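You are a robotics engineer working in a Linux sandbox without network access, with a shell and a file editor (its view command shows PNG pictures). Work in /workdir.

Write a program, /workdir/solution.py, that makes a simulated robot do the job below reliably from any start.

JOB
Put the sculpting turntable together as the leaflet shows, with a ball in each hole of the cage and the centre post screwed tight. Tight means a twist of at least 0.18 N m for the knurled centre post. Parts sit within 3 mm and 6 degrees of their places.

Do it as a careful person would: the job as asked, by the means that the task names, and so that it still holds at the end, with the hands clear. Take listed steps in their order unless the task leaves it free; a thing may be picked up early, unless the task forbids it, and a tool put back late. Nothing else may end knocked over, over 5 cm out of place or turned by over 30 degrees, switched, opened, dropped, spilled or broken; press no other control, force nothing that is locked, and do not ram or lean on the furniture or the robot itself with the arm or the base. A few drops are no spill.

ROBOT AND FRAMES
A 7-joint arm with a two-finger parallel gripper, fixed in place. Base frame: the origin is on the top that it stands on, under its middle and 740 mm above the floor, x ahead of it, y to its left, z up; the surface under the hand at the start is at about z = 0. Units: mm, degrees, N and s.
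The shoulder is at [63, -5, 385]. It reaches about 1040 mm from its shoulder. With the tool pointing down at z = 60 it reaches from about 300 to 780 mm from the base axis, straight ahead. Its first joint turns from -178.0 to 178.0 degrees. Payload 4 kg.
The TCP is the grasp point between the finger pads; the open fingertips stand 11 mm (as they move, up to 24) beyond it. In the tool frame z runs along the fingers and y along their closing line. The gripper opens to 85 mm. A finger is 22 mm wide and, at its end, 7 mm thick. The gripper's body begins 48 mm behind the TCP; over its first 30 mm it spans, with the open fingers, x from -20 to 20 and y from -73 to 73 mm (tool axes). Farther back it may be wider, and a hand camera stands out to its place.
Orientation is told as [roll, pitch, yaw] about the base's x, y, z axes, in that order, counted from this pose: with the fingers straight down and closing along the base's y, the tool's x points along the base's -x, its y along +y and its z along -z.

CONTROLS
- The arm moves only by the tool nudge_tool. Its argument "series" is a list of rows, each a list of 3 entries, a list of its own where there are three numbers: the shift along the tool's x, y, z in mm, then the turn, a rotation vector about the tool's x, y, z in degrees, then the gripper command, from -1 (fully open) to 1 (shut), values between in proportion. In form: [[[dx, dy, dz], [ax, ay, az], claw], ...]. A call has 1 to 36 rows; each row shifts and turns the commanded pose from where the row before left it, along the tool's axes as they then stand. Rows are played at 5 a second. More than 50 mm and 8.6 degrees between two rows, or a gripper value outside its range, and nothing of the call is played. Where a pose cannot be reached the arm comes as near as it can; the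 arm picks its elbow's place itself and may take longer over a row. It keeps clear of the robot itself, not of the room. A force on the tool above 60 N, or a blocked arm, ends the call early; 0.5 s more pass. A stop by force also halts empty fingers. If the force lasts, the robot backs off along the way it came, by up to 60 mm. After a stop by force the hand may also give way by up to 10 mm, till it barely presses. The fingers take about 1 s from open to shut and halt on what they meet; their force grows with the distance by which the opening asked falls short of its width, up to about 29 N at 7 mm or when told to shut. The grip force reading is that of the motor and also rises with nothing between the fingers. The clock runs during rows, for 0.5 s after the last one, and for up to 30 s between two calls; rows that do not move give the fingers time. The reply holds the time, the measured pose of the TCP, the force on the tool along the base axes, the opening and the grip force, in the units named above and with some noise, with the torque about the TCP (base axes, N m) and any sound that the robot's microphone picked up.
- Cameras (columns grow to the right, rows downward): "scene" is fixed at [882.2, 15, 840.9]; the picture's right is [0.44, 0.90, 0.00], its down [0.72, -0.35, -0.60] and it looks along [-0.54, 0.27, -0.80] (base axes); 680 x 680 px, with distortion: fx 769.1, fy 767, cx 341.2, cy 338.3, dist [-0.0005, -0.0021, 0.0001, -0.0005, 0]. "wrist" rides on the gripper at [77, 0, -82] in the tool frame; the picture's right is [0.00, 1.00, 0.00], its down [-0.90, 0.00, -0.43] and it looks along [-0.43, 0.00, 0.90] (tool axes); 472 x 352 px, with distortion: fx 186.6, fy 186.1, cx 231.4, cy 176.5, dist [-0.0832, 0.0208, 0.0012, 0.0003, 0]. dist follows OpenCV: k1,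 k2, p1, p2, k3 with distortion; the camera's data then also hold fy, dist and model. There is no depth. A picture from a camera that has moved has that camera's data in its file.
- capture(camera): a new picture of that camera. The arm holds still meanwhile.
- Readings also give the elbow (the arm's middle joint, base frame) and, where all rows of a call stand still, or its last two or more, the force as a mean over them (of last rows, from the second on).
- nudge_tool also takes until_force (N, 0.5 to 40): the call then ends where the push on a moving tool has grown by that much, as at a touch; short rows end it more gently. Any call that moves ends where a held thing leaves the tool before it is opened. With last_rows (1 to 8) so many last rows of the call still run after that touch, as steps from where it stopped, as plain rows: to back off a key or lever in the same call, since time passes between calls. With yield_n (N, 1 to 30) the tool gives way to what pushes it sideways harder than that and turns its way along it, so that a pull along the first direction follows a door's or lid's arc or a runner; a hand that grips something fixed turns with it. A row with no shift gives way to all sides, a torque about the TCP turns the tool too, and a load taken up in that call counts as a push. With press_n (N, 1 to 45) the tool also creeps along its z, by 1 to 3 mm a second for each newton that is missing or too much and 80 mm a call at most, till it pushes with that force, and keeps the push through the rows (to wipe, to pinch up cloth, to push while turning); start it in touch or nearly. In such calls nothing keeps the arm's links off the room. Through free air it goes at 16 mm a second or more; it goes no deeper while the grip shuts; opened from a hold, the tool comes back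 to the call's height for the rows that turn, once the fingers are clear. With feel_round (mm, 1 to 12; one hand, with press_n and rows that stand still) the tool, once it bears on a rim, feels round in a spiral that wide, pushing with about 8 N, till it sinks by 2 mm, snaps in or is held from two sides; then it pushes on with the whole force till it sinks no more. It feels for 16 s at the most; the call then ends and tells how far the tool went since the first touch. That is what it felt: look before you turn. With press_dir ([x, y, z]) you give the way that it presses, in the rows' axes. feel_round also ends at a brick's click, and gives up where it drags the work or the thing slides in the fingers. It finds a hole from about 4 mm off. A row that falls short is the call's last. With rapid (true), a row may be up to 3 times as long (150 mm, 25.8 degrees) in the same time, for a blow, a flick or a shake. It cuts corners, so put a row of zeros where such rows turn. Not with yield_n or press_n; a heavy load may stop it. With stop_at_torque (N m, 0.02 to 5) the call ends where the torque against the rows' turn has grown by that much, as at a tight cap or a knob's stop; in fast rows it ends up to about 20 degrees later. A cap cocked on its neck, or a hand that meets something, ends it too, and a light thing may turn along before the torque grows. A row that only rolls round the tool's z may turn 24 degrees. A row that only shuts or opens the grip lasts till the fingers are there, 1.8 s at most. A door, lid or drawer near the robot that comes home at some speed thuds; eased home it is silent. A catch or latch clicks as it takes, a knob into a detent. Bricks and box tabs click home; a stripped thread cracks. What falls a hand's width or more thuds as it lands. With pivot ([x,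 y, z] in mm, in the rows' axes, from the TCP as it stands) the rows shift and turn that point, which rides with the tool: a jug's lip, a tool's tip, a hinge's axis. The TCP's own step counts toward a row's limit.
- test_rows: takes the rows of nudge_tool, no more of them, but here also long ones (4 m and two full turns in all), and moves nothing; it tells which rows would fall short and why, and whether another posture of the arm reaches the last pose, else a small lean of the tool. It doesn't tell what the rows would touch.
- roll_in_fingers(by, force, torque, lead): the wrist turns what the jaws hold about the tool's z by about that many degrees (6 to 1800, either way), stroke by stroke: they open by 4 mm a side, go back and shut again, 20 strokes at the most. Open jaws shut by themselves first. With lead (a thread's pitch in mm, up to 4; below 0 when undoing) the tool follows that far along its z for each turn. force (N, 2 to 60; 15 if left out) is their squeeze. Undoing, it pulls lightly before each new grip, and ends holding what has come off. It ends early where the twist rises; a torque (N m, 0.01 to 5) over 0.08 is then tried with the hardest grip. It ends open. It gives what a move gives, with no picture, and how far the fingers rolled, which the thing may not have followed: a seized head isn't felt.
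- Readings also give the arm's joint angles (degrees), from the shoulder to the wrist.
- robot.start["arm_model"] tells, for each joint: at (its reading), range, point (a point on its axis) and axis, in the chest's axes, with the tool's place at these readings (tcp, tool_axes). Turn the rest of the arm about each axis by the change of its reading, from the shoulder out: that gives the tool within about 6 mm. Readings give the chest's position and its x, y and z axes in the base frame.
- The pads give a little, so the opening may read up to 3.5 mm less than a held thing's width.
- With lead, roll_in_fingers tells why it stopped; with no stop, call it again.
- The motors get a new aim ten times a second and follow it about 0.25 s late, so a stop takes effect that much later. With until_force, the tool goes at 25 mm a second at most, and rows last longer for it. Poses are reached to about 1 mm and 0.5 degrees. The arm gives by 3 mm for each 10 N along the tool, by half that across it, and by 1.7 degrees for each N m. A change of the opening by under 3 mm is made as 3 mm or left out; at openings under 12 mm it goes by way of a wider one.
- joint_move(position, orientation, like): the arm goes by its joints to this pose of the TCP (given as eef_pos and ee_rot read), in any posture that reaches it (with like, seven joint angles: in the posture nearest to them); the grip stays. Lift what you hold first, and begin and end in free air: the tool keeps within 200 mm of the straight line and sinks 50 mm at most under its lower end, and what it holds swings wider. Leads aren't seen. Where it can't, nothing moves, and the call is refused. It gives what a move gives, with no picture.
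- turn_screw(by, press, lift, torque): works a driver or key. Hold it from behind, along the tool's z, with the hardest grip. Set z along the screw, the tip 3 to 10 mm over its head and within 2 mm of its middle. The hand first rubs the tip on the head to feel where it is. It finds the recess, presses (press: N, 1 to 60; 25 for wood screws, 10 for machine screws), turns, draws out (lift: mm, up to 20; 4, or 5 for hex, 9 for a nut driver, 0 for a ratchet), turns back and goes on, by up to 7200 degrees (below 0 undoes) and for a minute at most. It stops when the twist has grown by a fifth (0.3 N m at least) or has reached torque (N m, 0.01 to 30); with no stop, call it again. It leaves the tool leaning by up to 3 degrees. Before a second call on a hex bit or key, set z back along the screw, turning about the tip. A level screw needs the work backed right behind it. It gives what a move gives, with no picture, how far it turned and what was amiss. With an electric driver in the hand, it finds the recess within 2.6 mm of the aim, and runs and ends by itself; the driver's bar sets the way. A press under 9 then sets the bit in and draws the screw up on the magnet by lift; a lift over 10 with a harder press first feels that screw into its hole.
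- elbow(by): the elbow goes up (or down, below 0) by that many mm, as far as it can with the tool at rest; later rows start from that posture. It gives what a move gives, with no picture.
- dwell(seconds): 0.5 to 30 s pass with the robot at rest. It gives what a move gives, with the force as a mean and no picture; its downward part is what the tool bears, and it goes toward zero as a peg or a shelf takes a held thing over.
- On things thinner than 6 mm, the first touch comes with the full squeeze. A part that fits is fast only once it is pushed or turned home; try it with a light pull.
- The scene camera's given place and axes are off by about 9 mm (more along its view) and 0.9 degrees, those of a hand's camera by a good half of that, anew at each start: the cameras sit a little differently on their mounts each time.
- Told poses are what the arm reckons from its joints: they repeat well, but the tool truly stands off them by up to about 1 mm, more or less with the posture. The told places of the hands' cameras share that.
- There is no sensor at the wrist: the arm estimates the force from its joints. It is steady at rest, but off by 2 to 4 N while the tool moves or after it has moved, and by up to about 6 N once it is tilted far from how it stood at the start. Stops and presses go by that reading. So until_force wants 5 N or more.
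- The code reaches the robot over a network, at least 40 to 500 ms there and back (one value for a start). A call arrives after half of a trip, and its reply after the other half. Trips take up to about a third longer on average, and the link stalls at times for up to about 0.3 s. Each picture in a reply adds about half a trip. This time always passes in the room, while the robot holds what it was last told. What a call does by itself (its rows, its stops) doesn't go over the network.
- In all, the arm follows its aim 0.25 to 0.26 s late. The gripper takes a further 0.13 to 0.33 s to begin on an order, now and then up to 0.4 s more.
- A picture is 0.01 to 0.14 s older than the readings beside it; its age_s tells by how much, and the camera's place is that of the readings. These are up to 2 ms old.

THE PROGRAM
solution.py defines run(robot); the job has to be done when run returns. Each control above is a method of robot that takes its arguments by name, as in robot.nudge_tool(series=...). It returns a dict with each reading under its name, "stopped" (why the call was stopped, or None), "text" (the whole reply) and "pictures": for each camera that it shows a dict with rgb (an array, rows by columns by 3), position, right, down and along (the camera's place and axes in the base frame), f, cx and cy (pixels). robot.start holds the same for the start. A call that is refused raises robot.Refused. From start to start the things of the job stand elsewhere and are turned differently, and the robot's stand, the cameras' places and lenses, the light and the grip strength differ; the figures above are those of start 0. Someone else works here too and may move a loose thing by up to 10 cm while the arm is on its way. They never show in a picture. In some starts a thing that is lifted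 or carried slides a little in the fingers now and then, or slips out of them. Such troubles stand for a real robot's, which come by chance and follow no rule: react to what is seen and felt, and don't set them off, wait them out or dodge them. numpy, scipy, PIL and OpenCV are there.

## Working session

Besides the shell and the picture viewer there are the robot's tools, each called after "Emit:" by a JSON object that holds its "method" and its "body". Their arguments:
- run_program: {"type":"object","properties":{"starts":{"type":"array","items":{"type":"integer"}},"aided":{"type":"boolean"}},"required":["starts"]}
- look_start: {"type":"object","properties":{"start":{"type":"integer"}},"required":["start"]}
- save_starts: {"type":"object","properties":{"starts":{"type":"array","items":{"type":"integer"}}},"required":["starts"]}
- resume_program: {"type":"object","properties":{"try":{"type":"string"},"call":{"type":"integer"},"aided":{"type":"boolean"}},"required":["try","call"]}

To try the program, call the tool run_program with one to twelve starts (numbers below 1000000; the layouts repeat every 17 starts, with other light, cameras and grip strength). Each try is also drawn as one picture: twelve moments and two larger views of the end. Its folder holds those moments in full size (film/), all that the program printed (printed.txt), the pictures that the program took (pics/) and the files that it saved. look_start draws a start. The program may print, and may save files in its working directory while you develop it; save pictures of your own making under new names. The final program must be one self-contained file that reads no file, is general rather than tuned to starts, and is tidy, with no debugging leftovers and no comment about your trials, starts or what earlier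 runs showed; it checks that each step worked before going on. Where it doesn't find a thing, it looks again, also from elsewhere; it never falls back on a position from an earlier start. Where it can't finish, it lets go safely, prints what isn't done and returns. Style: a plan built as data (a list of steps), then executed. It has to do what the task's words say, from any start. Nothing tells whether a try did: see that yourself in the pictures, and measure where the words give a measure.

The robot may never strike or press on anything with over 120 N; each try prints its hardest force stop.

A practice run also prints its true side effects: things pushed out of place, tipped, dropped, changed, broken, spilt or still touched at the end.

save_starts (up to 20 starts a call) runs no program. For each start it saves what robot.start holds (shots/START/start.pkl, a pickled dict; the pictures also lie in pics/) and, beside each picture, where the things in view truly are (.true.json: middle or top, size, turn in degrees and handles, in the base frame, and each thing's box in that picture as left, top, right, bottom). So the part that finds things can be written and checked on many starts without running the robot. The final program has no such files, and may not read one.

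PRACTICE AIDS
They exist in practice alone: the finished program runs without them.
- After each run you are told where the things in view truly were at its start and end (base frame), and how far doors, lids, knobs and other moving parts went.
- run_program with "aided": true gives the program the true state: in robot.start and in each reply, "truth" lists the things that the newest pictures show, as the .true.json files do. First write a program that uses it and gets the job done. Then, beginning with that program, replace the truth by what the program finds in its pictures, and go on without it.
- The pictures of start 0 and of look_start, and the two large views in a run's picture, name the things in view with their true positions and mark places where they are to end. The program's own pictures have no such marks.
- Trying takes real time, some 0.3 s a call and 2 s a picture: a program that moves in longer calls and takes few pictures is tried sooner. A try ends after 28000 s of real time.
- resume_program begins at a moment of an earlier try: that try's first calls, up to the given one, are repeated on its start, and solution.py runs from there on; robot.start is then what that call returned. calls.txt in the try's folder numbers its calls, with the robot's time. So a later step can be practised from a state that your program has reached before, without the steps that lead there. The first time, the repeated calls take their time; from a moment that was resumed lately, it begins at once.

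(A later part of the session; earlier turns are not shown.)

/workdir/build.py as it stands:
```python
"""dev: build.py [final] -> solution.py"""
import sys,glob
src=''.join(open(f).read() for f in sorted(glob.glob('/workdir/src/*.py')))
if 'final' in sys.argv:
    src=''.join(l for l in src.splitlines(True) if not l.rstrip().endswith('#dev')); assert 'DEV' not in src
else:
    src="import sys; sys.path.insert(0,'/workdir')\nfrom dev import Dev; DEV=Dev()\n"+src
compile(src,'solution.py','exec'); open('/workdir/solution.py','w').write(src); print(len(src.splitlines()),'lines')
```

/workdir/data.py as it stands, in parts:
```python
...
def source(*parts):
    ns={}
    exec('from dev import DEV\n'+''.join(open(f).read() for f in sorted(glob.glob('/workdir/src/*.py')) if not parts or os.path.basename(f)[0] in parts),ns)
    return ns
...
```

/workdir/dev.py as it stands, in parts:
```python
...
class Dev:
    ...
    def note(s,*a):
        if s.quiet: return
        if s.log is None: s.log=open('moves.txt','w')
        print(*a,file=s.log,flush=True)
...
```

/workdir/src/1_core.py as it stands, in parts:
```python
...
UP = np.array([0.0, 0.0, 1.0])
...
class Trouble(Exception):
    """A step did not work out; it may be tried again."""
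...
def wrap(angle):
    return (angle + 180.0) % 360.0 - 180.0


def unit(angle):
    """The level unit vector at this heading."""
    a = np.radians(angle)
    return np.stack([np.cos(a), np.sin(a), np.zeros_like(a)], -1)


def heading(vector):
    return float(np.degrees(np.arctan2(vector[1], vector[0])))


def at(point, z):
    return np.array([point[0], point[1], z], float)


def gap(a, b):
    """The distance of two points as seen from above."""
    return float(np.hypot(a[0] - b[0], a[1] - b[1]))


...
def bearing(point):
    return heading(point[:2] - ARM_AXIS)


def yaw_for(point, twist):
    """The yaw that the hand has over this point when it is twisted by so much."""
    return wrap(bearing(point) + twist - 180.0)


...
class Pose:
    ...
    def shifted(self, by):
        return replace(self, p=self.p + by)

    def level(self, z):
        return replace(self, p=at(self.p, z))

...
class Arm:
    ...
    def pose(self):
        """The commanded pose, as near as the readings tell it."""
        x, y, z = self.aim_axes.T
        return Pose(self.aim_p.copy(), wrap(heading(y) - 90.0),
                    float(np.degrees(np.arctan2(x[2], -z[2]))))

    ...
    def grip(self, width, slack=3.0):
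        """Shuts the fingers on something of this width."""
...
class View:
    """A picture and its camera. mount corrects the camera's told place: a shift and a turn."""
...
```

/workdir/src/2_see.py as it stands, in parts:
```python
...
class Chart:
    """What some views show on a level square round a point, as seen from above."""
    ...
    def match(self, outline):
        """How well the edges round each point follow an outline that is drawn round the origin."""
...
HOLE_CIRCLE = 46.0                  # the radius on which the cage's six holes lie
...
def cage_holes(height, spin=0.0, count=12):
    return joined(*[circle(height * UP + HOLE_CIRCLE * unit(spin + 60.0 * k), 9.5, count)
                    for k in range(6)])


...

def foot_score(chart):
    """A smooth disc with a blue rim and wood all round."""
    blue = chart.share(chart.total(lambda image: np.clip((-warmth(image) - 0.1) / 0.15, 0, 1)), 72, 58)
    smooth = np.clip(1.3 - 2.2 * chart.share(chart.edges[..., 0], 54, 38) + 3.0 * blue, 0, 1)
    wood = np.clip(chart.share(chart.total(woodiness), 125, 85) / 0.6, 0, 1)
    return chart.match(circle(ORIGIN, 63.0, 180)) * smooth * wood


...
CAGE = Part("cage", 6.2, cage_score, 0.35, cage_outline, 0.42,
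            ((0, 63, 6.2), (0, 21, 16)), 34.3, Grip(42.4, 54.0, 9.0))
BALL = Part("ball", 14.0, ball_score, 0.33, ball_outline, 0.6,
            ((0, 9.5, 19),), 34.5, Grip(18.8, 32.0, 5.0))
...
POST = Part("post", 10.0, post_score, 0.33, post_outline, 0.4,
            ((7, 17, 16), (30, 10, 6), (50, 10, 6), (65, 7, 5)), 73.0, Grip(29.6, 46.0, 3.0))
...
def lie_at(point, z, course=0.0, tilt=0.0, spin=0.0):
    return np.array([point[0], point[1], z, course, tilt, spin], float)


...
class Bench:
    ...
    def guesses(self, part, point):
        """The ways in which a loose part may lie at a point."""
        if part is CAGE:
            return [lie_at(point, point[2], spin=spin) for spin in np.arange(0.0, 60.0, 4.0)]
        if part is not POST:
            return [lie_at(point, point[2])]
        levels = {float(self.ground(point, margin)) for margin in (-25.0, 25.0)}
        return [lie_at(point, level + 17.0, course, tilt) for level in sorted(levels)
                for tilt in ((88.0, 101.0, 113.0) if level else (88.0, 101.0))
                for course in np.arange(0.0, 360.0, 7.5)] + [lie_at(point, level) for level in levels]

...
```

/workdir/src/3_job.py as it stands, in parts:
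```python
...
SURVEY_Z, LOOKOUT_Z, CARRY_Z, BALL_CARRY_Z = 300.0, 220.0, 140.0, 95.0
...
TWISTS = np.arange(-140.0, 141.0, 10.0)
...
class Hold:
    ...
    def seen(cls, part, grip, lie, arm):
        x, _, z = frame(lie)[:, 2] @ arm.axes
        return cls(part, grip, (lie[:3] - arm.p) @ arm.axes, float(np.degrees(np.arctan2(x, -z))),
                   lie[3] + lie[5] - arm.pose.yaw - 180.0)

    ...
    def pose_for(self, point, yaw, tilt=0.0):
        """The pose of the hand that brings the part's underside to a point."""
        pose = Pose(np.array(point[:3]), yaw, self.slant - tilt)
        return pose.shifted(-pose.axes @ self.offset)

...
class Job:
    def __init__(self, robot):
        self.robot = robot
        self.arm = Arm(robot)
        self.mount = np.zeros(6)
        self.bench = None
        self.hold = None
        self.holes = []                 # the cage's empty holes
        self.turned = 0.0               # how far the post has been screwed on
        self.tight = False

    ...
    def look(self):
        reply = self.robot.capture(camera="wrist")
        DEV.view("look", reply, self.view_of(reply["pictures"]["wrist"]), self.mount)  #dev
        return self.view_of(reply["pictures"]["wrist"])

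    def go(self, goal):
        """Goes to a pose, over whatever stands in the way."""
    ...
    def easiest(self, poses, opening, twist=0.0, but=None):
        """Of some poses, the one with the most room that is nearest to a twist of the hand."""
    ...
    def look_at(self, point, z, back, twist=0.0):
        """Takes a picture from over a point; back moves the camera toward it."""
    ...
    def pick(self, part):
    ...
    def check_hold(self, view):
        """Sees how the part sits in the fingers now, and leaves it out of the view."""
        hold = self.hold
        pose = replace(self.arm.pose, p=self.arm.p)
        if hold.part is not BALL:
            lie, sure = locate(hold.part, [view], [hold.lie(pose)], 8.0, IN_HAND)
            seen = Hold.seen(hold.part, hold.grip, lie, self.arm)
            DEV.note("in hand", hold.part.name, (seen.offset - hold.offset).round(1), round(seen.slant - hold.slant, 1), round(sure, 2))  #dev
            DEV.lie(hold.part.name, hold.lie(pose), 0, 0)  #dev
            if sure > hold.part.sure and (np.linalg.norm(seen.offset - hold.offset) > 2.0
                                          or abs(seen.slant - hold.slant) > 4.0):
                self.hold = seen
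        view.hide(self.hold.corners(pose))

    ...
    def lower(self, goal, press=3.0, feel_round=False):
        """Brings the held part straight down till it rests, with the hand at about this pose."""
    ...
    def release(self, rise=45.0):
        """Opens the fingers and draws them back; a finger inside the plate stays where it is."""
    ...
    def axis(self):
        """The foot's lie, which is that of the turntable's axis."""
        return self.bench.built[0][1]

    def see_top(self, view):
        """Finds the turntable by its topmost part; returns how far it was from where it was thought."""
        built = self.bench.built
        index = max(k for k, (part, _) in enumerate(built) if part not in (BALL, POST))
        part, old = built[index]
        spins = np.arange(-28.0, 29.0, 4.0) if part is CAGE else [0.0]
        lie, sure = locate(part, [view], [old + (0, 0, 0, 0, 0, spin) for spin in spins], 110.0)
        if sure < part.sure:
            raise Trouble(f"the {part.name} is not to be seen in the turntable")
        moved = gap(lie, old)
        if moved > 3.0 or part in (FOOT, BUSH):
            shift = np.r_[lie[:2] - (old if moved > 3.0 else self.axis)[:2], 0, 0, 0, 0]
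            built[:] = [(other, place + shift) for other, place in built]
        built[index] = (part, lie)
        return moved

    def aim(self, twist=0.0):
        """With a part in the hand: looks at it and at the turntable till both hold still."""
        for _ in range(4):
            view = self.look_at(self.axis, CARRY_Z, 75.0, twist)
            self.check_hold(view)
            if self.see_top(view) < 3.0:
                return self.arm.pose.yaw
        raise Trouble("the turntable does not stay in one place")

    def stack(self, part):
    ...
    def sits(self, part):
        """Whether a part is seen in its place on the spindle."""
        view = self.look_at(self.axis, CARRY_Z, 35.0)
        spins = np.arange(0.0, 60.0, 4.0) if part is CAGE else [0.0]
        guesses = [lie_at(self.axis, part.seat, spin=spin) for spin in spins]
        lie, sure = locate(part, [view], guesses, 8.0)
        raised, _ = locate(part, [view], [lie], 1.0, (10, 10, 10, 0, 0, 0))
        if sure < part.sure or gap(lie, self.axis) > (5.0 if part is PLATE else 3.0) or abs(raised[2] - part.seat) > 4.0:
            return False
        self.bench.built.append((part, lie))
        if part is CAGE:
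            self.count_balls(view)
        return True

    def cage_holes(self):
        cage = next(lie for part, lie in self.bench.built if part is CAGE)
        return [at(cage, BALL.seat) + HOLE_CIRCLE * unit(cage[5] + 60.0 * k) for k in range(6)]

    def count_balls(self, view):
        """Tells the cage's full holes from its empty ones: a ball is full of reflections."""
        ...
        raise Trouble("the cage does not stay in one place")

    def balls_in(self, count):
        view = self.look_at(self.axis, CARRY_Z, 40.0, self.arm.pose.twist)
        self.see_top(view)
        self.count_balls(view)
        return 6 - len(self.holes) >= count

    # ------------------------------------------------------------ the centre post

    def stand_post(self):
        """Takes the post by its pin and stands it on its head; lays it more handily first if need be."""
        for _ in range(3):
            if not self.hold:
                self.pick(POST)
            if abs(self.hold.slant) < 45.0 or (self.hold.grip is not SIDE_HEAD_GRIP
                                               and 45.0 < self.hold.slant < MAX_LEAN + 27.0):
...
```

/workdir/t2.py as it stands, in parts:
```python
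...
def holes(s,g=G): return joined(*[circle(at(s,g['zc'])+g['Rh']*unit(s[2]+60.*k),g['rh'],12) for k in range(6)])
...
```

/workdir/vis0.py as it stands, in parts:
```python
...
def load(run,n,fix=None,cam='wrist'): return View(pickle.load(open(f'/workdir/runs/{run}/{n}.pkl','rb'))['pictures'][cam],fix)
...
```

View /workdir/pics/a.png

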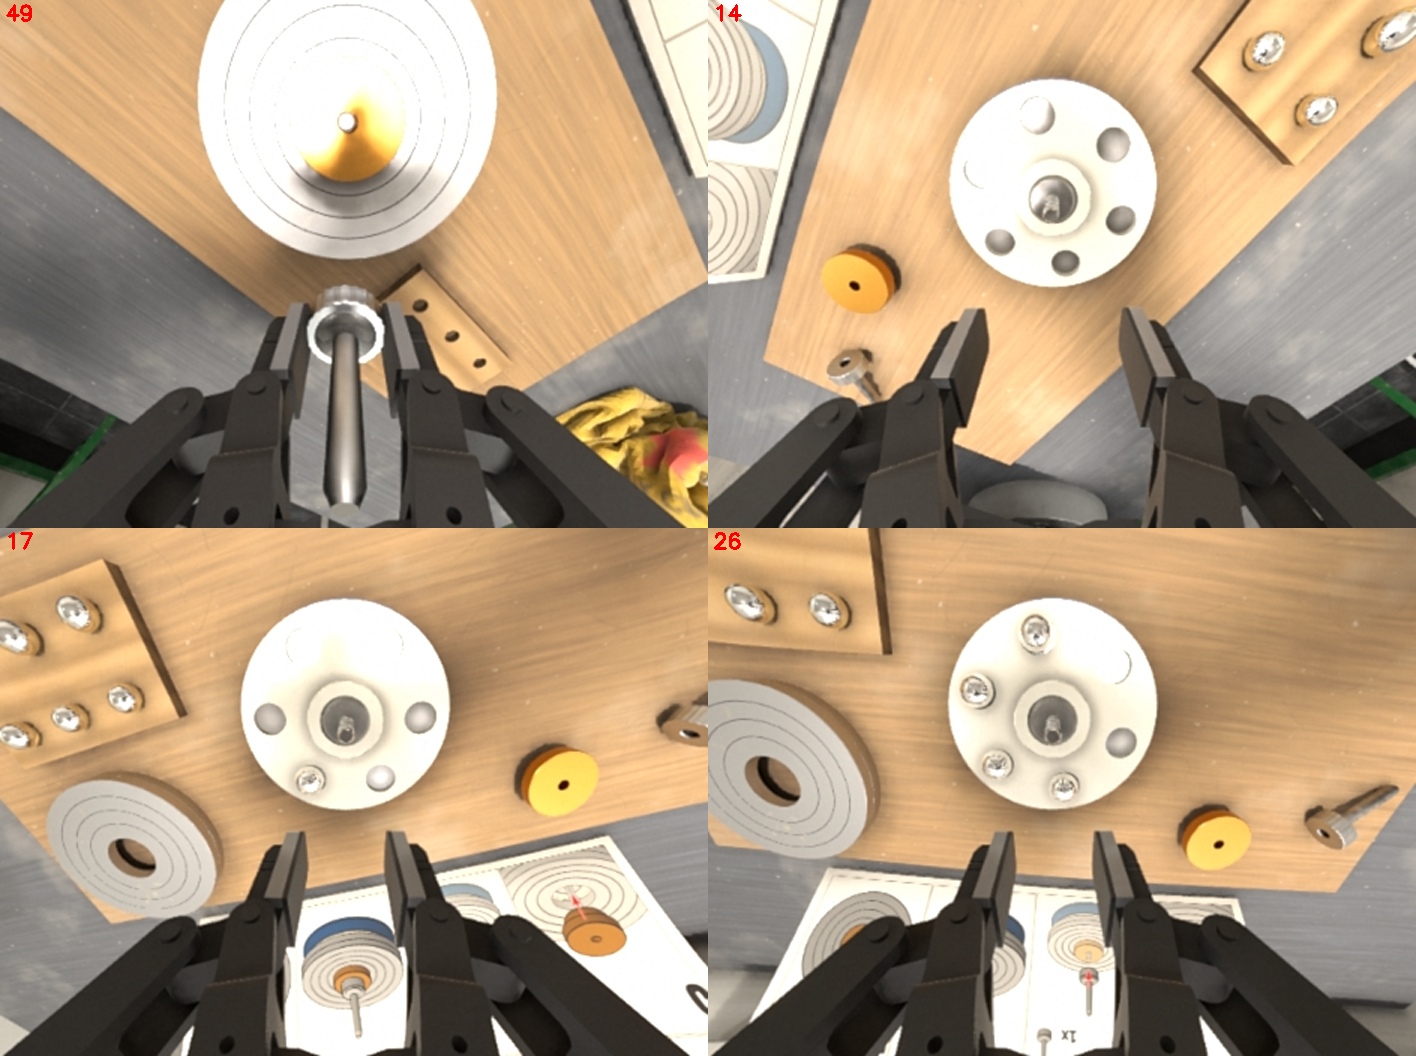

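```bash
cd /workdir; cat > t9.py <<'EOF'
# ball-in-hole measures
import sys,re
from data import *
S=source('1','2'); globals().update(S)
def holes_of(run):
    k=None; out=[]
    for l in open(f'runs/{run}/moves.txt'):
        if l.startswith('view'): k=int(l.split()[1])
        if l.startswith('hole'):
            m=re.match(r'hole \[(.*?)\] (\S+) true (.*)',l); out.append((k,np.array(m[1].split(),float),float(m[2]),m[3]!='[]'))
    return out
def detail(view,c,r):
    ch=Chart([view],c,12.0)
    tone=np.log(ch.layers[0][0].clip(0).mean(-1)+40)
    d=np.linalg.norm(ch.points-c,axis=-1)<=r
    x,y=(ch.points-c)[d][:,:2].T
    A=np.c_[np.ones_like(x),x,y,x*x,x*y,y*y]
    res=tone[d]-A@np.linalg.lstsq(A,tone[d],rcond=None)[0]
    hp=np.abs(tone-cv2.GaussianBlur(tone,(0,0),1.5))[d]
    return res.std(),np.median(np.abs(res)),np.median(hp),hp.mean()
rows=[]
for run in sys.argv[1:]:
    for k,h,old,full in holes_of(run):
        r=pickle.load(open(f'runs/{run}/v{k:03d}_look.pkl','rb')); v=View(r['pic'],r['mount'],r['hand'])
        rows.append((full,old,*detail(v,at(h,43),5),*detail(v,at(h,45),5),*detail(v,at(h,44),6)))
R=np.array(rows); F=R[:,0]>0
print('full min ',R[F].min(0)[1:].round(3)); print('empty max',R[~F].max(0)[1:].round(3))
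print('full p10 ',np.percentile(R[F],10,0)[1:].round(3)); print('empty p90',np.percentile(R[~F],90,0)[1:].round(3))
EOF
python3 t9.py 012_start1; grep -n -A12 "hold post \[31" runs/012_start1/moves.txt | cut -c1-170 | head -40; tail -5 runs/012_start1/calls.txt | cut -c1-200
```

```text
full min  [0.43  0.05  0.026 0.033 0.036 0.055 0.034 0.036 0.038 0.064 0.041 0.033 0.034]
empty max [0.66  0.027 0.017 0.026 0.031 0.041 0.029 0.027 0.037 0.051 0.033 0.027 0.037]
full p10  [0.5   0.056 0.035 0.037 0.046 0.064 0.042 0.038 0.048 0.07  0.049 0.036 0.043]
empty p90 [0.52  0.011 0.007 0.023 0.022 0.023 0.014 0.024 0.028 0.033 0.018 0.022 0.029]
350:hold post [31.4  0.   8.9] -102.0
351-  313.1 [172.9, 317.8, 65.1] [-0.1, 0.2, -142.1] F [-0.3, 0.7, -0.9] Tz 0.09 op 10.0 q [65, 45, -7, 128, 34, 9, -65] 
352-  314.3 [172.6, 317.8, 140.3] [-0.1, 0.1, -142.1] F [0.0, 0.3, -1.1] Tz 0.01 op 10.0 q [55, 34, -21, 126, 30, 24, -62] 
353-  316.9 [191.6, 325.2, 139.9] [-0.1, -0.8, 158.5] F [-0.8, 0.6, -1.9] Tz -0.04 op 10.0 q [62, 33, -7, 124, 7, 23, -96] 
354-  318.1 [192.6, 324.3, 67.3] [0.1, -0.9, 158.6] F [0.0, 0.6, -0.9] Tz -0.09 op 10.0 q [64, 44, -3, 125, 8, 11, -96] 
355-  321.2 [192.3, 325.3, 40.0] [0.1, -0.9, 158.6] F [0.3, 1.5, 0.5] Tz -0.16 op 10.0 q [65, 49, -2, 125, 8, 7, -96] stopped in row 13: the force on the tool changed by 
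356-  322.4 [192.4, 325.3, 39.7] [0.1, -0.9, 158.6] F [0.5, 1.7, -0.3] Tz -0.09 op 10.0 q [65, 49, -2, 125, 8, 6, -96] stopped in row 3: the force on the tool changed by 
357-  323.6 [192.4, 325.3, 39.6] [0.1, -0.9, 158.6] F [0.1, 1.8, 0.1] Tz -0.1 op 27.5 q [65, 49, -2, 125, 8, 6, -96] 
358-  325.4 [192.6, 324.6, 85.6] [-0.1, -1.3, 158.6] F [-1.3, 1.2, -0.5] Tz -0.01 op 27.5 q [63, 42, -4, 125, 7, 13, -95] 
359-  326.4 [192.6, 324.1, 140.3] [-0.2, -1.3, 158.6] F [0.0, 0.5, -1.8] Tz 0.0 op 27.5 q [62, 33, -6, 124, 5, 23, -93] 
360-  328.4 [179.5, 316.6, 139.5] [-0.3, 0.1, -163.2] F [-0.5, -0.7, -0.5] Tz -0.01 op 27.5 q [59, 33, -13, 126, 19, 22, -71] 
361-  329.3 [179.5, 316.8, 99.9] [0.2, 0.2, -163.2] F [-0.3, -0.5, 0.2] Tz -0.07 op 27.5 q [63, 39, -8, 127, 21, 15, -74] 
362-view 42 look
255 400.9 s nudge_tool
256 402.6 s nudge_tool
257 403.5 s nudge_tool
258 404.7 s nudge_tool
259 407.5 s nudge_tool
```

```bash
cd /workdir; python3 - <<'EOF'
import re
p='src/2_see.py'; s=open(p).read()
s=s.replace('''def foot_score(chart):''','''def glitter(view, centre):
    """How much fine detail there is round a point: a ball is full of reflections, a hole is smooth."""
    chart = Chart([view], centre, 5.0)
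    x, y, _ = (chart.points - centre).reshape(-1, 3).T
    inside = np.hypot(x, y) <= 5.0
    tone = np.log(chart.layers[0][0].clip(0).mean(-1) + 40.0).ravel()[inside]
    smooth = np.c_[np.ones_like(x), x, y, x * x, x * y, y * y][inside]
    return float(np.std(tone - smooth @ np.linalg.lstsq(smooth, tone, rcond=None)[0]))


def foot_score(chart):''')
open(p,'w').write(s)
p='src/3_job.py'; s=open(p).read()
s=s.replace('''            if sure > hold.part.sure and (np.linalg.norm(seen.offset - hold.offset) > 2.0
                                          or abs(seen.slant - hold.slant) > 4.0):''','''            if sure > 0.55 and (np.linalg.norm(seen.offset - hold.offset) > 4.5
                                or abs(seen.slant - hold.slant) > 8.0):''')
s=s.replace('''        for _ in range(4):
            view = self.look_at(self.axis, CARRY_Z, 75.0, twist)
            self.check_hold(view)
            if self.see_top(view) < 3.0:
                return self.arm.pose.yaw
        raise Trouble("the turntable does not stay in one place")
''','''        back = 45.0 if self.hold.part is POST else 75.0
        for further, aside in ((0, 0), (0, 0), (15, -25), (15, -25), (-15, -50), (-15, -50)):
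            view = self.look_at(self.axis, CARRY_Z, back + further, twist + aside)
            self.check_hold(view)
            if self.see_top(view) < 3.0:
                return self.arm.pose.yaw
        raise Trouble("the turntable is not to be seen standing still")
''')
s=s.replace('''        if sure < part.sure:
            raise Trouble(f"the {part.name} is not to be seen in the turntable")
''','''        if sure < part.sure:
            return np.inf
''')
s=s.replace('''        """Finds the turntable by its topmost part; returns how far it was from where it was thought."""''','''        """Finds the turntable by its topmost part; returns how far it had moved, if it is seen."""''')
s=s.replace('''        if part is CAGE:
            self.count_balls(view)
        return True
''','''        return True
''')
a=s.index('    def cage_holes(self):'); b=s.index('    # ------------------------------------------------------------ the centre post')
s=s[:a]+'''    def holes(self):
        cage = next(lie for part, lie in self.bench.built if part is CAGE)
        return [at(cage, BALL.seat) + HOLE_CIRCLE * unit(cage[5] + 60.0 * k) for k in range(6)]

    def filled(self, hole):
        return any(part is BALL and gap(lie, hole) < 20.0 for part, lie in self.bench.built)

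    def add_ball(self, _):
        empty = [k for k, hole in enumerate(self.holes()) if not self.filled(hole)]
        if not empty:
            return
        if not self.hold:
            self.pick(BALL)
        index = min(empty, key=lambda k: gap(self.holes()[k], self.arm.p))
        for aside in (0.0, 0.0, 30.0, -30.0):
            hole = self.holes()[index]
            inward = wrap(180.0 + heading(hole - self.axis[:3]) - bearing(hole) + aside)
            poses = [self.hold.pose_for(hole + 2.5 * UP, yaw) for yaw in yaw_for(hole, TWISTS)]
            goal = self.easiest(poses, BALL.grip.opening, inward)
            self.go(goal.level(BALL_CARRY_Z))
            view = self.look()
            self.check_hold(view)
            moved, shift = self.see_top(view), self.holes()[index] - hole
            if moved < 4.0 and np.linalg.norm(shift) < 4.0:
                self.lower(goal.shifted(shift), press=0.0)
                self.release()
                self.bench.built.append((BALL, lie_at(hole + shift, BALL.seat)))
                return
        raise Trouble("the cage is not to be seen standing still")

    def balls_in(self, count):
        """Whether so many balls are seen in the cage's holes."""
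        for aside in (0.0, 60.0, -60.0):
            view = self.look_at(self.axis, CARRY_Z, 40.0, wrap(self.arm.pose.twist + aside))
            if np.isfinite(self.see_top(view)):
                break
        else:
            raise Trouble("the cage is not to be seen")
        full = [hole for hole in self.holes()
                if glitter(view, at(hole, 43.0)) > (0.03 if self.filled(hole) else 0.05)]
        [DEV.note("hole", hole.round(1), round(glitter(view, at(hole, 43.0)), 3), "true", [t["centre"] for t in DEV.truth or [] if t["name"].endswith("ball") and gap(t["centre"], hole) < 9]) for hole in self.holes()]  #dev
        self.bench.built = [entry for entry in self.bench.built if entry[0] is not BALL]
        self.bench.built += [(BALL, lie_at(hole, BALL.seat)) for hole in full]
        return len(full) >= count

'''+s[b:]
s=s.replace('''        self.holes = []                 # the cage's empty holes
''','')
open(p,'w').write(s)
EOF
python3 build.py
```

```text
1378 lines
```

Emit:
{"method": "run_program", "body": {"starts": [1,2,3,8], "aided": true}}

```text
start 1: the program ran to its end; ended at 613 s after 274 calls; force stops 0; side effects: none; picture: runs/013_start1/film.png
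truly, at the start (base frame, mm): white ball cage middle [245.0, 223.0, 20.0], turned 0.0 degrees; steel ball middle [565.0, 168.0, 31.0], turned 0.0 degrees; steel ball middle [610.0, 168.0, 31.0], turned 0.0 degrees; steel ball middle [655.0, 168.0, 31.0], turned 0.0 degrees; steel ball middle [565.0, 218.0, 31.0], turned 0.0 degrees; steel ball middle [610.0, 218.0, 31.0], turned 0.0 degrees; steel ball middle [655.0, 218.0, 31.0], turned 0.0 degrees; aluminium turntable plate middle [635.0, 333.0, 22.0], turned 0.0 degrees; bronze bush middle [290.0, 353.0, 23.0], turned 0.0 degrees; knurled centre post middle [172.0, 314.0, 23.0], turned -146.0 degrees; blue turntable foot middle [430.0, 268.0, 48.0], turned 0.0 degrees; turntable parts board middle [430.0, 268.0, 12.0], turned 0.0 degrees
truly, at the end (base frame, mm): white ball cage middle [430.0, 267.0, 42.0], turned -18.0 degrees; aluminium turntable plate middle [429.0, 267.0, 53.0], turned 1.0 degrees; bronze bush middle [429.0, 267.0, 62.0], turned -26.0 degrees; knurled centre post middle [430.0, 267.0, 108.0], turned -43.0 degrees; blue turntable foot middle [430.0, 267.0, 48.0], turned -4.0 degrees; turntable parts board middle [430.0, 268.0, 12.0], turned 0.0 degrees; turntable leaflet middle [430.0, 535.0, 133.0], turned 0.0 degrees
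Done: look the bench over
Done: cage over the spindle
Done: ball 1 into the cage
Done: ball 2 into the cage
Done: ball 3 into the cage
Done: ball 4 into the cage
Done: ball 5 into the cage
Done: ball 6 into the cage
Done: plate onto the balls
Done: bush into the plate
Done: centre post stood on its head
Done: centre post onto the stud
Done: centre post screwed tight

start 2: the program ran to its end; ended at 367 s after 235 calls; force stops 0; side effects: none; picture: runs/013_start2/film.png
truly, at the start (base frame, mm): white ball cage middle [245.0, 223.0, 20.0], turned 0.0 degrees; steel ball middle [565.0, 168.0, 31.0], turned 0.0 degrees; steel ball middle [610.0, 168.0, 31.0], turned 0.0 degrees; steel ball middle [655.0, 168.0, 31.0], turned 0.0 degrees; steel ball middle [565.0, 218.0, 31.0], turned 0.0 degrees; steel ball middle [610.0, 218.0, 31.0], turned 0.0 degrees; steel ball middle [655.0, 218.0, 31.0], turned 0.0 degrees; aluminium turntable plate middle [635.0, 333.0, 22.0], turned 0.0 degrees; bronze bush middle [270.0, 378.0, 23.0], turned 72.0 degrees; knurled centre post middle [173.0, 371.0, 23.0], turned 119.0 degrees
truly, at the end (base frame, mm): white ball cage middle [430.0, 268.0, 42.0], turned -19.0 degrees; aluminium turntable plate middle [429.0, 269.0, 53.0], turned 6.0 degrees; bronze bush middle [269.0, 380.0, 23.0], turned 84.0 degrees; knurled centre post middle [177.0, 373.0, 23.0], turned 57.0 degrees; blue turntable foot middle [430.0, 268.0, 48.0], turned 0.0 degrees; turntable parts board middle [430.0, 268.0, 12.0], turned 0.0 degrees; turntable leaflet middle [430.0, 535.0, 133.0], turned 0.0 degrees
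Done: look the bench over
Done: cage over the spindle
Done: ball 1 into the cage
Done: ball 2 into the cage
Done: ball 3 into the cage
Done: ball 4 into the cage
Done: ball 5 into the cage
Done: ball 6 into the cage
Done: plate onto the balls
bush into the plate: the part slipped out of the fingers
bush into the plate: the part slipped out of the fingers
bush into the plate: the fingers closed on 48.1 mm, not on 51.6 mm
bush into the plate: the fingers closed on 48.1 mm, not on 51.6 mm
bush into the plate: the fingers closed on 48.1 mm, not on 51.6 mm
Not done: bush into the plate; centre post stood on its head; centre post onto the stud; centre post screwed tight

start 3: the program ran to its end; ended at 625 s after 238 calls; force stops 0; side effects: none; picture: runs/013_start3/film.png
truly, at the start (base frame, mm): white ball cage middle [245.0, 173.0, 20.0], turned 0.0 degrees; steel ball middle [565.0, 118.0, 31.0], turned 0.0 degrees; steel ball middle [610.0, 118.0, 31.0], turned 0.0 degrees; steel ball middle [655.0, 118.0, 31.0], turned 0.0 degrees; steel ball middle [565.0, 168.0, 31.0], turned 0.0 degrees; steel ball middle [610.0, 168.0, 31.0], turned 0.0 degrees; steel ball middle [655.0, 168.0, 31.0], turned 0.0 degrees; aluminium turntable plate middle [616.0, 284.0, 22.0], turned 163.0 degrees; bronze bush middle [396.0, 341.0, 23.0], turned 104.0 degrees; knurled centre post middle [129.0, 311.0, 17.0], turned 156.0 degrees
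truly, at the end (base frame, mm): aluminium turntable plate middle [419.0, 223.0, 53.0], turned 157.0 degrees; bronze bush middle [419.0, 223.0, 62.0], turned 62.0 degrees; knurled centre post middle [420.0, 223.0, 108.0], turned -70.0 degrees; blue turntable foot middle [420.0, 223.0, 48.0], turned -8.0 degrees; turntable parts board middle [430.0, 218.0, 12.0], turned 0.0 degrees; turntable leaflet middle [430.0, 485.0, 133.0], turned 0.0 degrees
Done: look the bench over
Done: cage over the spindle
Done: ball 1 into the cage
Done: ball 2 into the cage
Done: ball 3 into the cage
Done: ball 4 into the cage
Done: ball 5 into the cage
Done: ball 6 into the cage
Done: plate onto the balls
Done: bush into the plate
Done: centre post stood on its head
Done: centre post onto the stud
Not done: centre post screwed tight

start 8: the program ran to its end; ended at 524 s after 277 calls; force stops 0; side effects: none; picture: runs/013_start8/film.png
truly, at the start (base frame, mm): white ball cage middle [195.0, 223.0, 20.0], turned 0.0 degrees; steel ball middle [515.0, 168.0, 31.0], turned 0.0 degrees; steel ball middle [560.0, 168.0, 31.0], turned 0.0 degrees; steel ball middle [605.0, 168.0, 31.0], turned 0.0 degrees; steel ball middle [515.0, 218.0, 31.0], turned 0.0 degrees; steel ball middle [560.0, 218.0, 31.0], turned 0.0 degrees; steel ball middle [605.0, 218.0, 31.0], turned 0.0 degrees; aluminium turntable plate middle [585.0, 333.0, 22.0], turned 0.0 degrees; bronze bush middle [368.0, 384.0, 23.0], turned -154.0 degrees; knurled centre post middle [97.0, 345.0, 23.0], turned 45.0 degrees; turntable leaflet middle [381.0, 535.0, 133.0], turned 0.0 degrees; blue turntable foot middle [380.0, 268.0, 48.0], turned 0.0 degrees; turntable parts board middle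 [380.0, 268.0, 12.0], turned 0.0 degrees
truly, at the end (base frame, mm): aluminium turntable plate middle [380.0, 268.0, 53.0], turned 5.0 degrees; bronze bush middle [380.0, 268.0, 62.0], turned 175.0 degrees; knurled centre post middle [539.0, 328.0, 47.0], turned -123.0 degrees; blue turntable foot middle [380.0, 268.0, 48.0], turned 0.0 degrees; turntable parts board middle [380.0, 268.0, 12.0], turned 0.0 degrees; turntable leaflet middle [381.0, 535.0, 133.0], turned 0.0 degrees; yellow t-shirt middle [875.0, 266.0, 35.0], its own corners (two of the hem, then the upper outer ends) [[871.0, 186.0, 2.0], [852.0, 262.0, 1.0], [973.0, 283.0, 1.0], [802.0, 206.0, 3.0]], the middle of its top edge [928.0, 358.0, 2.0], 17% lying open
Done: look the bench over
Done: cage over the spindle
Done: ball 1 into the cage
Done: ball 2 into the cage
Done: ball 3 into the cage
Done: ball 4 into the cage
Done: ball 5 into the cage
Done: ball 6 into the cage
Done: plate onto the balls
Done: bush into the plate
centre post stood on its head: the hand did not get to [510. 174. 140.]: None
centre post stood on its head: the hand did not get to [510. 174. 140.]: None
Done: centre post stood on its head
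centre post onto the stud: the hand did not get to [414. 239. 140.]: None
centre post onto the stud: the hand did not get to [414. 239. 140.]: None
centre post onto the stud: the hand did not get to [414. 239. 140.]: None
centre post onto the stud: the hand did not get to [414. 239. 140.]: None
centre post onto the stud: the hand did not get to [414. 239. 140.]: None
Not done: centre post onto the stud; centre post screwed tight
```

```bash
cd /workdir; echo ---1; sed -n '/== centre post onto the stud start_post/,$p' runs/013_start1/moves.txt | grep -v sighting | cut -c1-190 | tail -32; echo ---3;  sed -n '/== centre post onto the stud start_post/,$p' runs/013_start3/moves.txt | grep -v sighting | cut -c1-190 | tail -36
```

```text
---1
lie post [461.7 234.5 114.2 135.7   5.1 -19.1] match 0.58 share 0.96 ERR [-2.5  0.6  0.1] true tilt 0 yaw -23.0
in hand post [-1.4 -0.3  0.1] 4.9 0.75
lie post [460.9 235.7 114.3 135.7   0.1 -19.1] match 0.00 share 0.00 ERR [-1.2 -0.2  0.3] true tilt 0 yaw -23.0
lie bush [429.  265.5  51.4   0.    0.    5.8] match 0.82 share 0.85 ERR [-1.  -1.5  0.7] true tilt 0 yaw -22.0
  396.5 [429.4, 264.4, 139.7] [0.0, -0.1, -44.1] F [1.0, 0.1, -0.1] Tz -0.05 op 29.6 q [25, 42, -16, 104, 18, 37, 84] 
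  397.3 [429.9, 265.2, 118.8] [0.0, -0.1, -44.1] F [-0.3, 1.4, -1.1] Tz -0.01 op 29.6 q [26, 44, -15, 104, 19, 34, 84] 
  399.5 [429.9, 265.9, 106.5] [0.0, -0.1, -44.1] F [-0.3, 0.4, 0.7] Tz 0.03 op 29.6 q [26, 46, -14, 104, 19, 32, 83] stopped in row 8: the force on the tool changed by as much as was asked; 
  400.8 [429.9, 265.9, 106.5] [0.0, -0.1, -44.6] F [-0.9, 1.3, 1.2] Tz 0.05 op 29.6 q [26, 46, -14, 104, 19, 32, 83] stopped in row 2: the force on the tool changed by as much as was asked; 
  407.1 [428.7, 266.9, 105.5] [-0.1, -0.2, 95.7] F [-3.6, 3.5, 4.1] Tz -0.04 op 29.6 q [61, 50, 39, 106, -47, 41, -79] 
  409.1 [428.7, 266.9, 105.5] [-0.2, -0.2, 95.7] F [-1.6, 3.0, 1.4] Tz -0.06 op 29.6 q [61, 50, 39, 106, -47, 41, -79] stopped in row 7: the force on the tool changed by as much as was asked
  410.7 [428.8, 266.9, 105.6] [0.2, -0.2, 95.7] F [-1.4, 2.0, 1.5] Tz -0.03 op 29.6 q [60, 50, 39, 106, -46, 42, -79] stopped in row 5: the force on the tool changed by as much as was asked;
pull left 7.506336653889787
  412.0 [428.9, 266.9, 105.6] [0.1, -0.2, 95.7] F [-0.2, 1.8, 1.7] Tz -0.03 op 46.1 q [60, 50, 39, 106, -46, 42, -79] 
== centre post onto the stud post_started
== centre post screwed tight tighten_post
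  476.0 [428.9, 266.5, 101.8] [-0.6, -0.6, 5.8] F [0.1, 0.5, 0.4] Tz 0.01 op 45.2 q [66, 53, 47, 106, -54, 46, -164] 
rolled 810.0 1030.0 6 None
  537.9 [429.2, 266.7, 99.6] [-0.6, 0.5, 6.0] F [-1.2, 0.6, 0.8] Tz -0.11 op 45.2 q [65, 54, 46, 105, -53, 46, -164] 
rolled 720.0 1750.0 5 None
  592.1 [429.0, 266.8, 98.5] [0.7, 0.8, 162.0] F [-0.9, -0.7, 1.2] Tz -0.16 op 45.2 q [42, 45, 9, 105, -10, 30, -45] the twist at the wrist rose to the torque asked for
rolled 438.0 2188.0 5 the twist at the wrist rose to the torque asked for
  604.4 [429.2, 266.9, 98.5] [0.5, 0.7, 159.8] F [0.3, 0.2, 0.7] Tz -0.04 op 45.2 q [42, 45, 9, 105, -11, 30, -46] the twist at the wrist rose to the torque asked for
rolled 1.0 2189.0 2 the twist at the wrist rose to the torque asked for
== centre post screwed tight post_tight
  606.8 [429.4, 267.3, 195.1] [0.0, 1.0, 159.8] F [-1.2, 1.0, -0.1] Tz -0.03 op 45.2 q [44, 34, 12, 103, -9, 43, -48] 
  608.1 [429.4, 267.1, 194.9] [-0.1, 0.7, 159.9] F [-0.1, 1.9, 0.5] Tz -0.06 op 85.2 q [44, 34, 12, 103, -9, 43, -48] 
  609.3 [467.0, 253.4, 194.6] [-0.1, 0.6, 159.9] F [0.8, 2.1, 1.1] Tz -0.07 op 85.2 q [40, 37, 12, 98, -9, 46, -44] 
view 50 look
lie post [428.7 265.7  71.    0.    0.    0. ] match 0.71 share 0.72 ERR [-1.3 -1.3 -2. ] true tilt 0 yaw -43.0
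  610.2 [466.8, 253.3, 194.7] [-0.1, 0.7, 159.8] F [0.5, 2.3, 0.9] Tz -0.08 op 85.2 q [40, 37, 12, 98, -9, 46, -44] 
  611.8 [466.8, 253.3, 194.7] [-0.1, 0.7, 159.8] F [0.5, 2.3, 1.2] Tz -0.07 op 85.2 q [40, 37, 12, 98, -9, 46, -44] 
  612.8 [467.2, 253.4, 220.2] [-0.1, 0.7, 159.9] F [0.5, 0.4, 1.0] Tz -0.04 op 85.2 q [40, 34, 12, 96, -8, 50, -45] 
---3
  387.4 [607.4, 141.5, 76.9] [-0.1, 0.1, -165.5] F [-0.5, 0.0, -1.6] Tz -0.06 op 32.1 q [42, 68, 57, 82, 119, -63, -140] 
  388.8 [607.1, 142.0, 140.3] [-0.1, 0.1, -165.5] F [-1.2, 0.2, -2.2] Tz 0.02 op 32.1 q [44, 63, 60, 81, 124, -68, -142] 
  392.9 [458.4, 183.5, 139.9] [-0.2, -0.2, -49.8] F [0.3, 0.4, -1.7] Tz 0.19 op 32.1 q [49, 43, 36, 108, 142, -41, -40] 
view 46 look
lie post [458.3 182.7 111.5 130.4   5.8 -14.5] match 0.68 share 0.92 ERR [-2.   1.4 -0.7] true tilt 0 yaw -46.0
in hand post [-0.7 -0.5  0.6] 5.5 0.79
lie post [458.3 183.6 112.1 130.4   0.2 -14.5] match 0.00 share 0.00 ERR [ 0.2 -0.3  0.1] true tilt 0 yaw -46.0
lie bush [429.2 217.6  51.4   0.    0.   -6.4] match 0.83 share 0.83 ERR [-0.8 -0.4  0.7] true tilt 0 yaw 69.0
  394.5 [429.2, 216.2, 139.4] [-0.1, 0.0, -49.4] F [-0.9, -1.7, -0.7] Tz 0.25 op 32.1 q [55, 42, 36, 110, 141, -40, -44] 
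  395.4 [429.3, 217.0, 121.5] [-0.2, 0.0, -49.8] F [-0.4, -0.7, -0.2] Tz 0.32 op 32.1 q [54, 45, 35, 111, 139, -38, -43] 
  397.6 [429.7, 218.1, 109.1] [-0.3, 0.0, -49.8] F [-0.5, 1.3, 0.7] Tz 0.27 op 31.6 q [53, 46, 34, 110, 138, -37, -42] stopped in row 7: the force on the tool changed by as much as was asked
  399.0 [429.6, 217.9, 108.9] [0.3, 0.3, -49.3] F [0.2, 1.0, 1.3] Tz 0.21 op 31.6 q [52, 46, 33, 111, 137, -36, -41] stopped in row 2: the force on the tool changed by as much as was asked; 
  404.4 [425.6, 219.4, 103.6] [0.2, 0.1, 148.6] F [-2.0, 2.9, -9.4] Tz 0.0 op 29.5 q [76, 81, 88, 112, 98, -85, -176] 
  405.7 [425.7, 219.2, 103.5] [0.2, 0.0, 148.5] F [0.6, -0.2, 1.2] Tz -0.01 op 29.5 q [76, 83, 90, 112, 97, -88, -176] stopped in row 3: the force on the tool changed by as much as was asked
  407.4 [425.7, 219.2, 103.6] [0.2, 0.0, 148.6] F [0.2, -0.6, 0.1] Tz 0.0 op 29.5 q [76, 83, 91, 112, 97, -88, -176] stopped in row 5: the force on the tool changed by as much as was asked; 
pull left 7.003570517957251
  408.8 [425.6, 219.1, 103.6] [-0.2, 0.4, 148.6] F [0.0, -0.4, 0.6] Tz 0.11 op 46.1 q [76, 83, 91, 113, 96, -88, -175] 
== centre post onto the stud post_started
== centre post screwed tight tighten_post
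  470.0 [420.3, 223.2, 101.7] [0.4, 1.0, 168.3] F [-1.1, -0.1, 0.4] Tz 0.11 op 45.2 q [70, 58, 60, 113, 114, -52, -165] 
rolled 700.0 920.0 5 None
  531.8 [419.5, 222.9, 99.3] [0.1, 0.3, 178.1] F [-1.4, 0.1, -0.2] Tz 0.08 op 45.2 q [69, 58, 59, 113, 114, -52, -155] 
rolled 710.0 1630.0 5 None
  601.8 [420.0, 223.4, 97.8] [-0.2, -0.8, -44.4] F [-1.0, -0.1, -0.9] Tz 0.21 op 45.2 q [56, 48, 35, 112, 134, -35, -35] the twist at the wrist rose to the torque asked for
rolled 619.0 2249.0 6 the twist at the wrist rose to the torque asked for
  615.2 [419.8, 223.5, 97.7] [-0.1, -0.8, -46.5] F [-0.6, 0.1, -0.2] Tz 0.16 op 45.2 q [56, 48, 36, 112, 133, -35, -36] the twist at the wrist rose to the torque asked for
rolled 1.0 2250.0 2 the twist at the wrist rose to the torque asked for
== centre post screwed tight post_tight
  617.8 [420.0, 223.7, 195.3] [-0.1, -0.8, -46.5] F [-2.0, -0.3, 0.2] Tz 0.06 op 45.2 q [64, 38, 47, 109, 144, -48, -45] 
  619.6 [420.1, 223.4, 195.0] [-0.1, -0.8, -46.5] F [-1.8, -0.4, 0.0] Tz 0.03 op 85.3 q [64, 38, 47, 109, 144, -48, -45] 
  620.9 [392.0, 252.4, 195.6] [-0.1, -0.8, -46.5] F [-1.1, -0.2, -0.8] Tz 0.3 op 85.3 q [70, 37, 47, 110, 144, -48, -50] 
view 47 look
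lie post [428.5 216.9  66.5   0.    0.    0. ] match 0.06 share 0.28 ERR [ 8.5 -6.1 -6.5] true tilt 0 yaw -70.0
  622.2 [392.4, 252.5, 195.1] [-0.1, -0.8, -46.5] F [-0.8, -0.3, -0.8] Tz 0.25 op 85.3 q [70, 37, 47, 110, 144, -48, -50] 
  623.9 [392.4, 252.5, 195.1] [-0.1, -0.8, -46.5] F [-0.8, -0.3, -0.7] Tz 0.24 op 85.3 q [70, 37, 47, 110, 144, -48, -50] 
  625.0 [392.5, 252.5, 220.2] [0.0, -0.7, -46.5] F [-0.6, 0.3, -0.2] Tz -0.02 op 85.3 q [71, 35, 50, 109, 147, -51, -52] 
```

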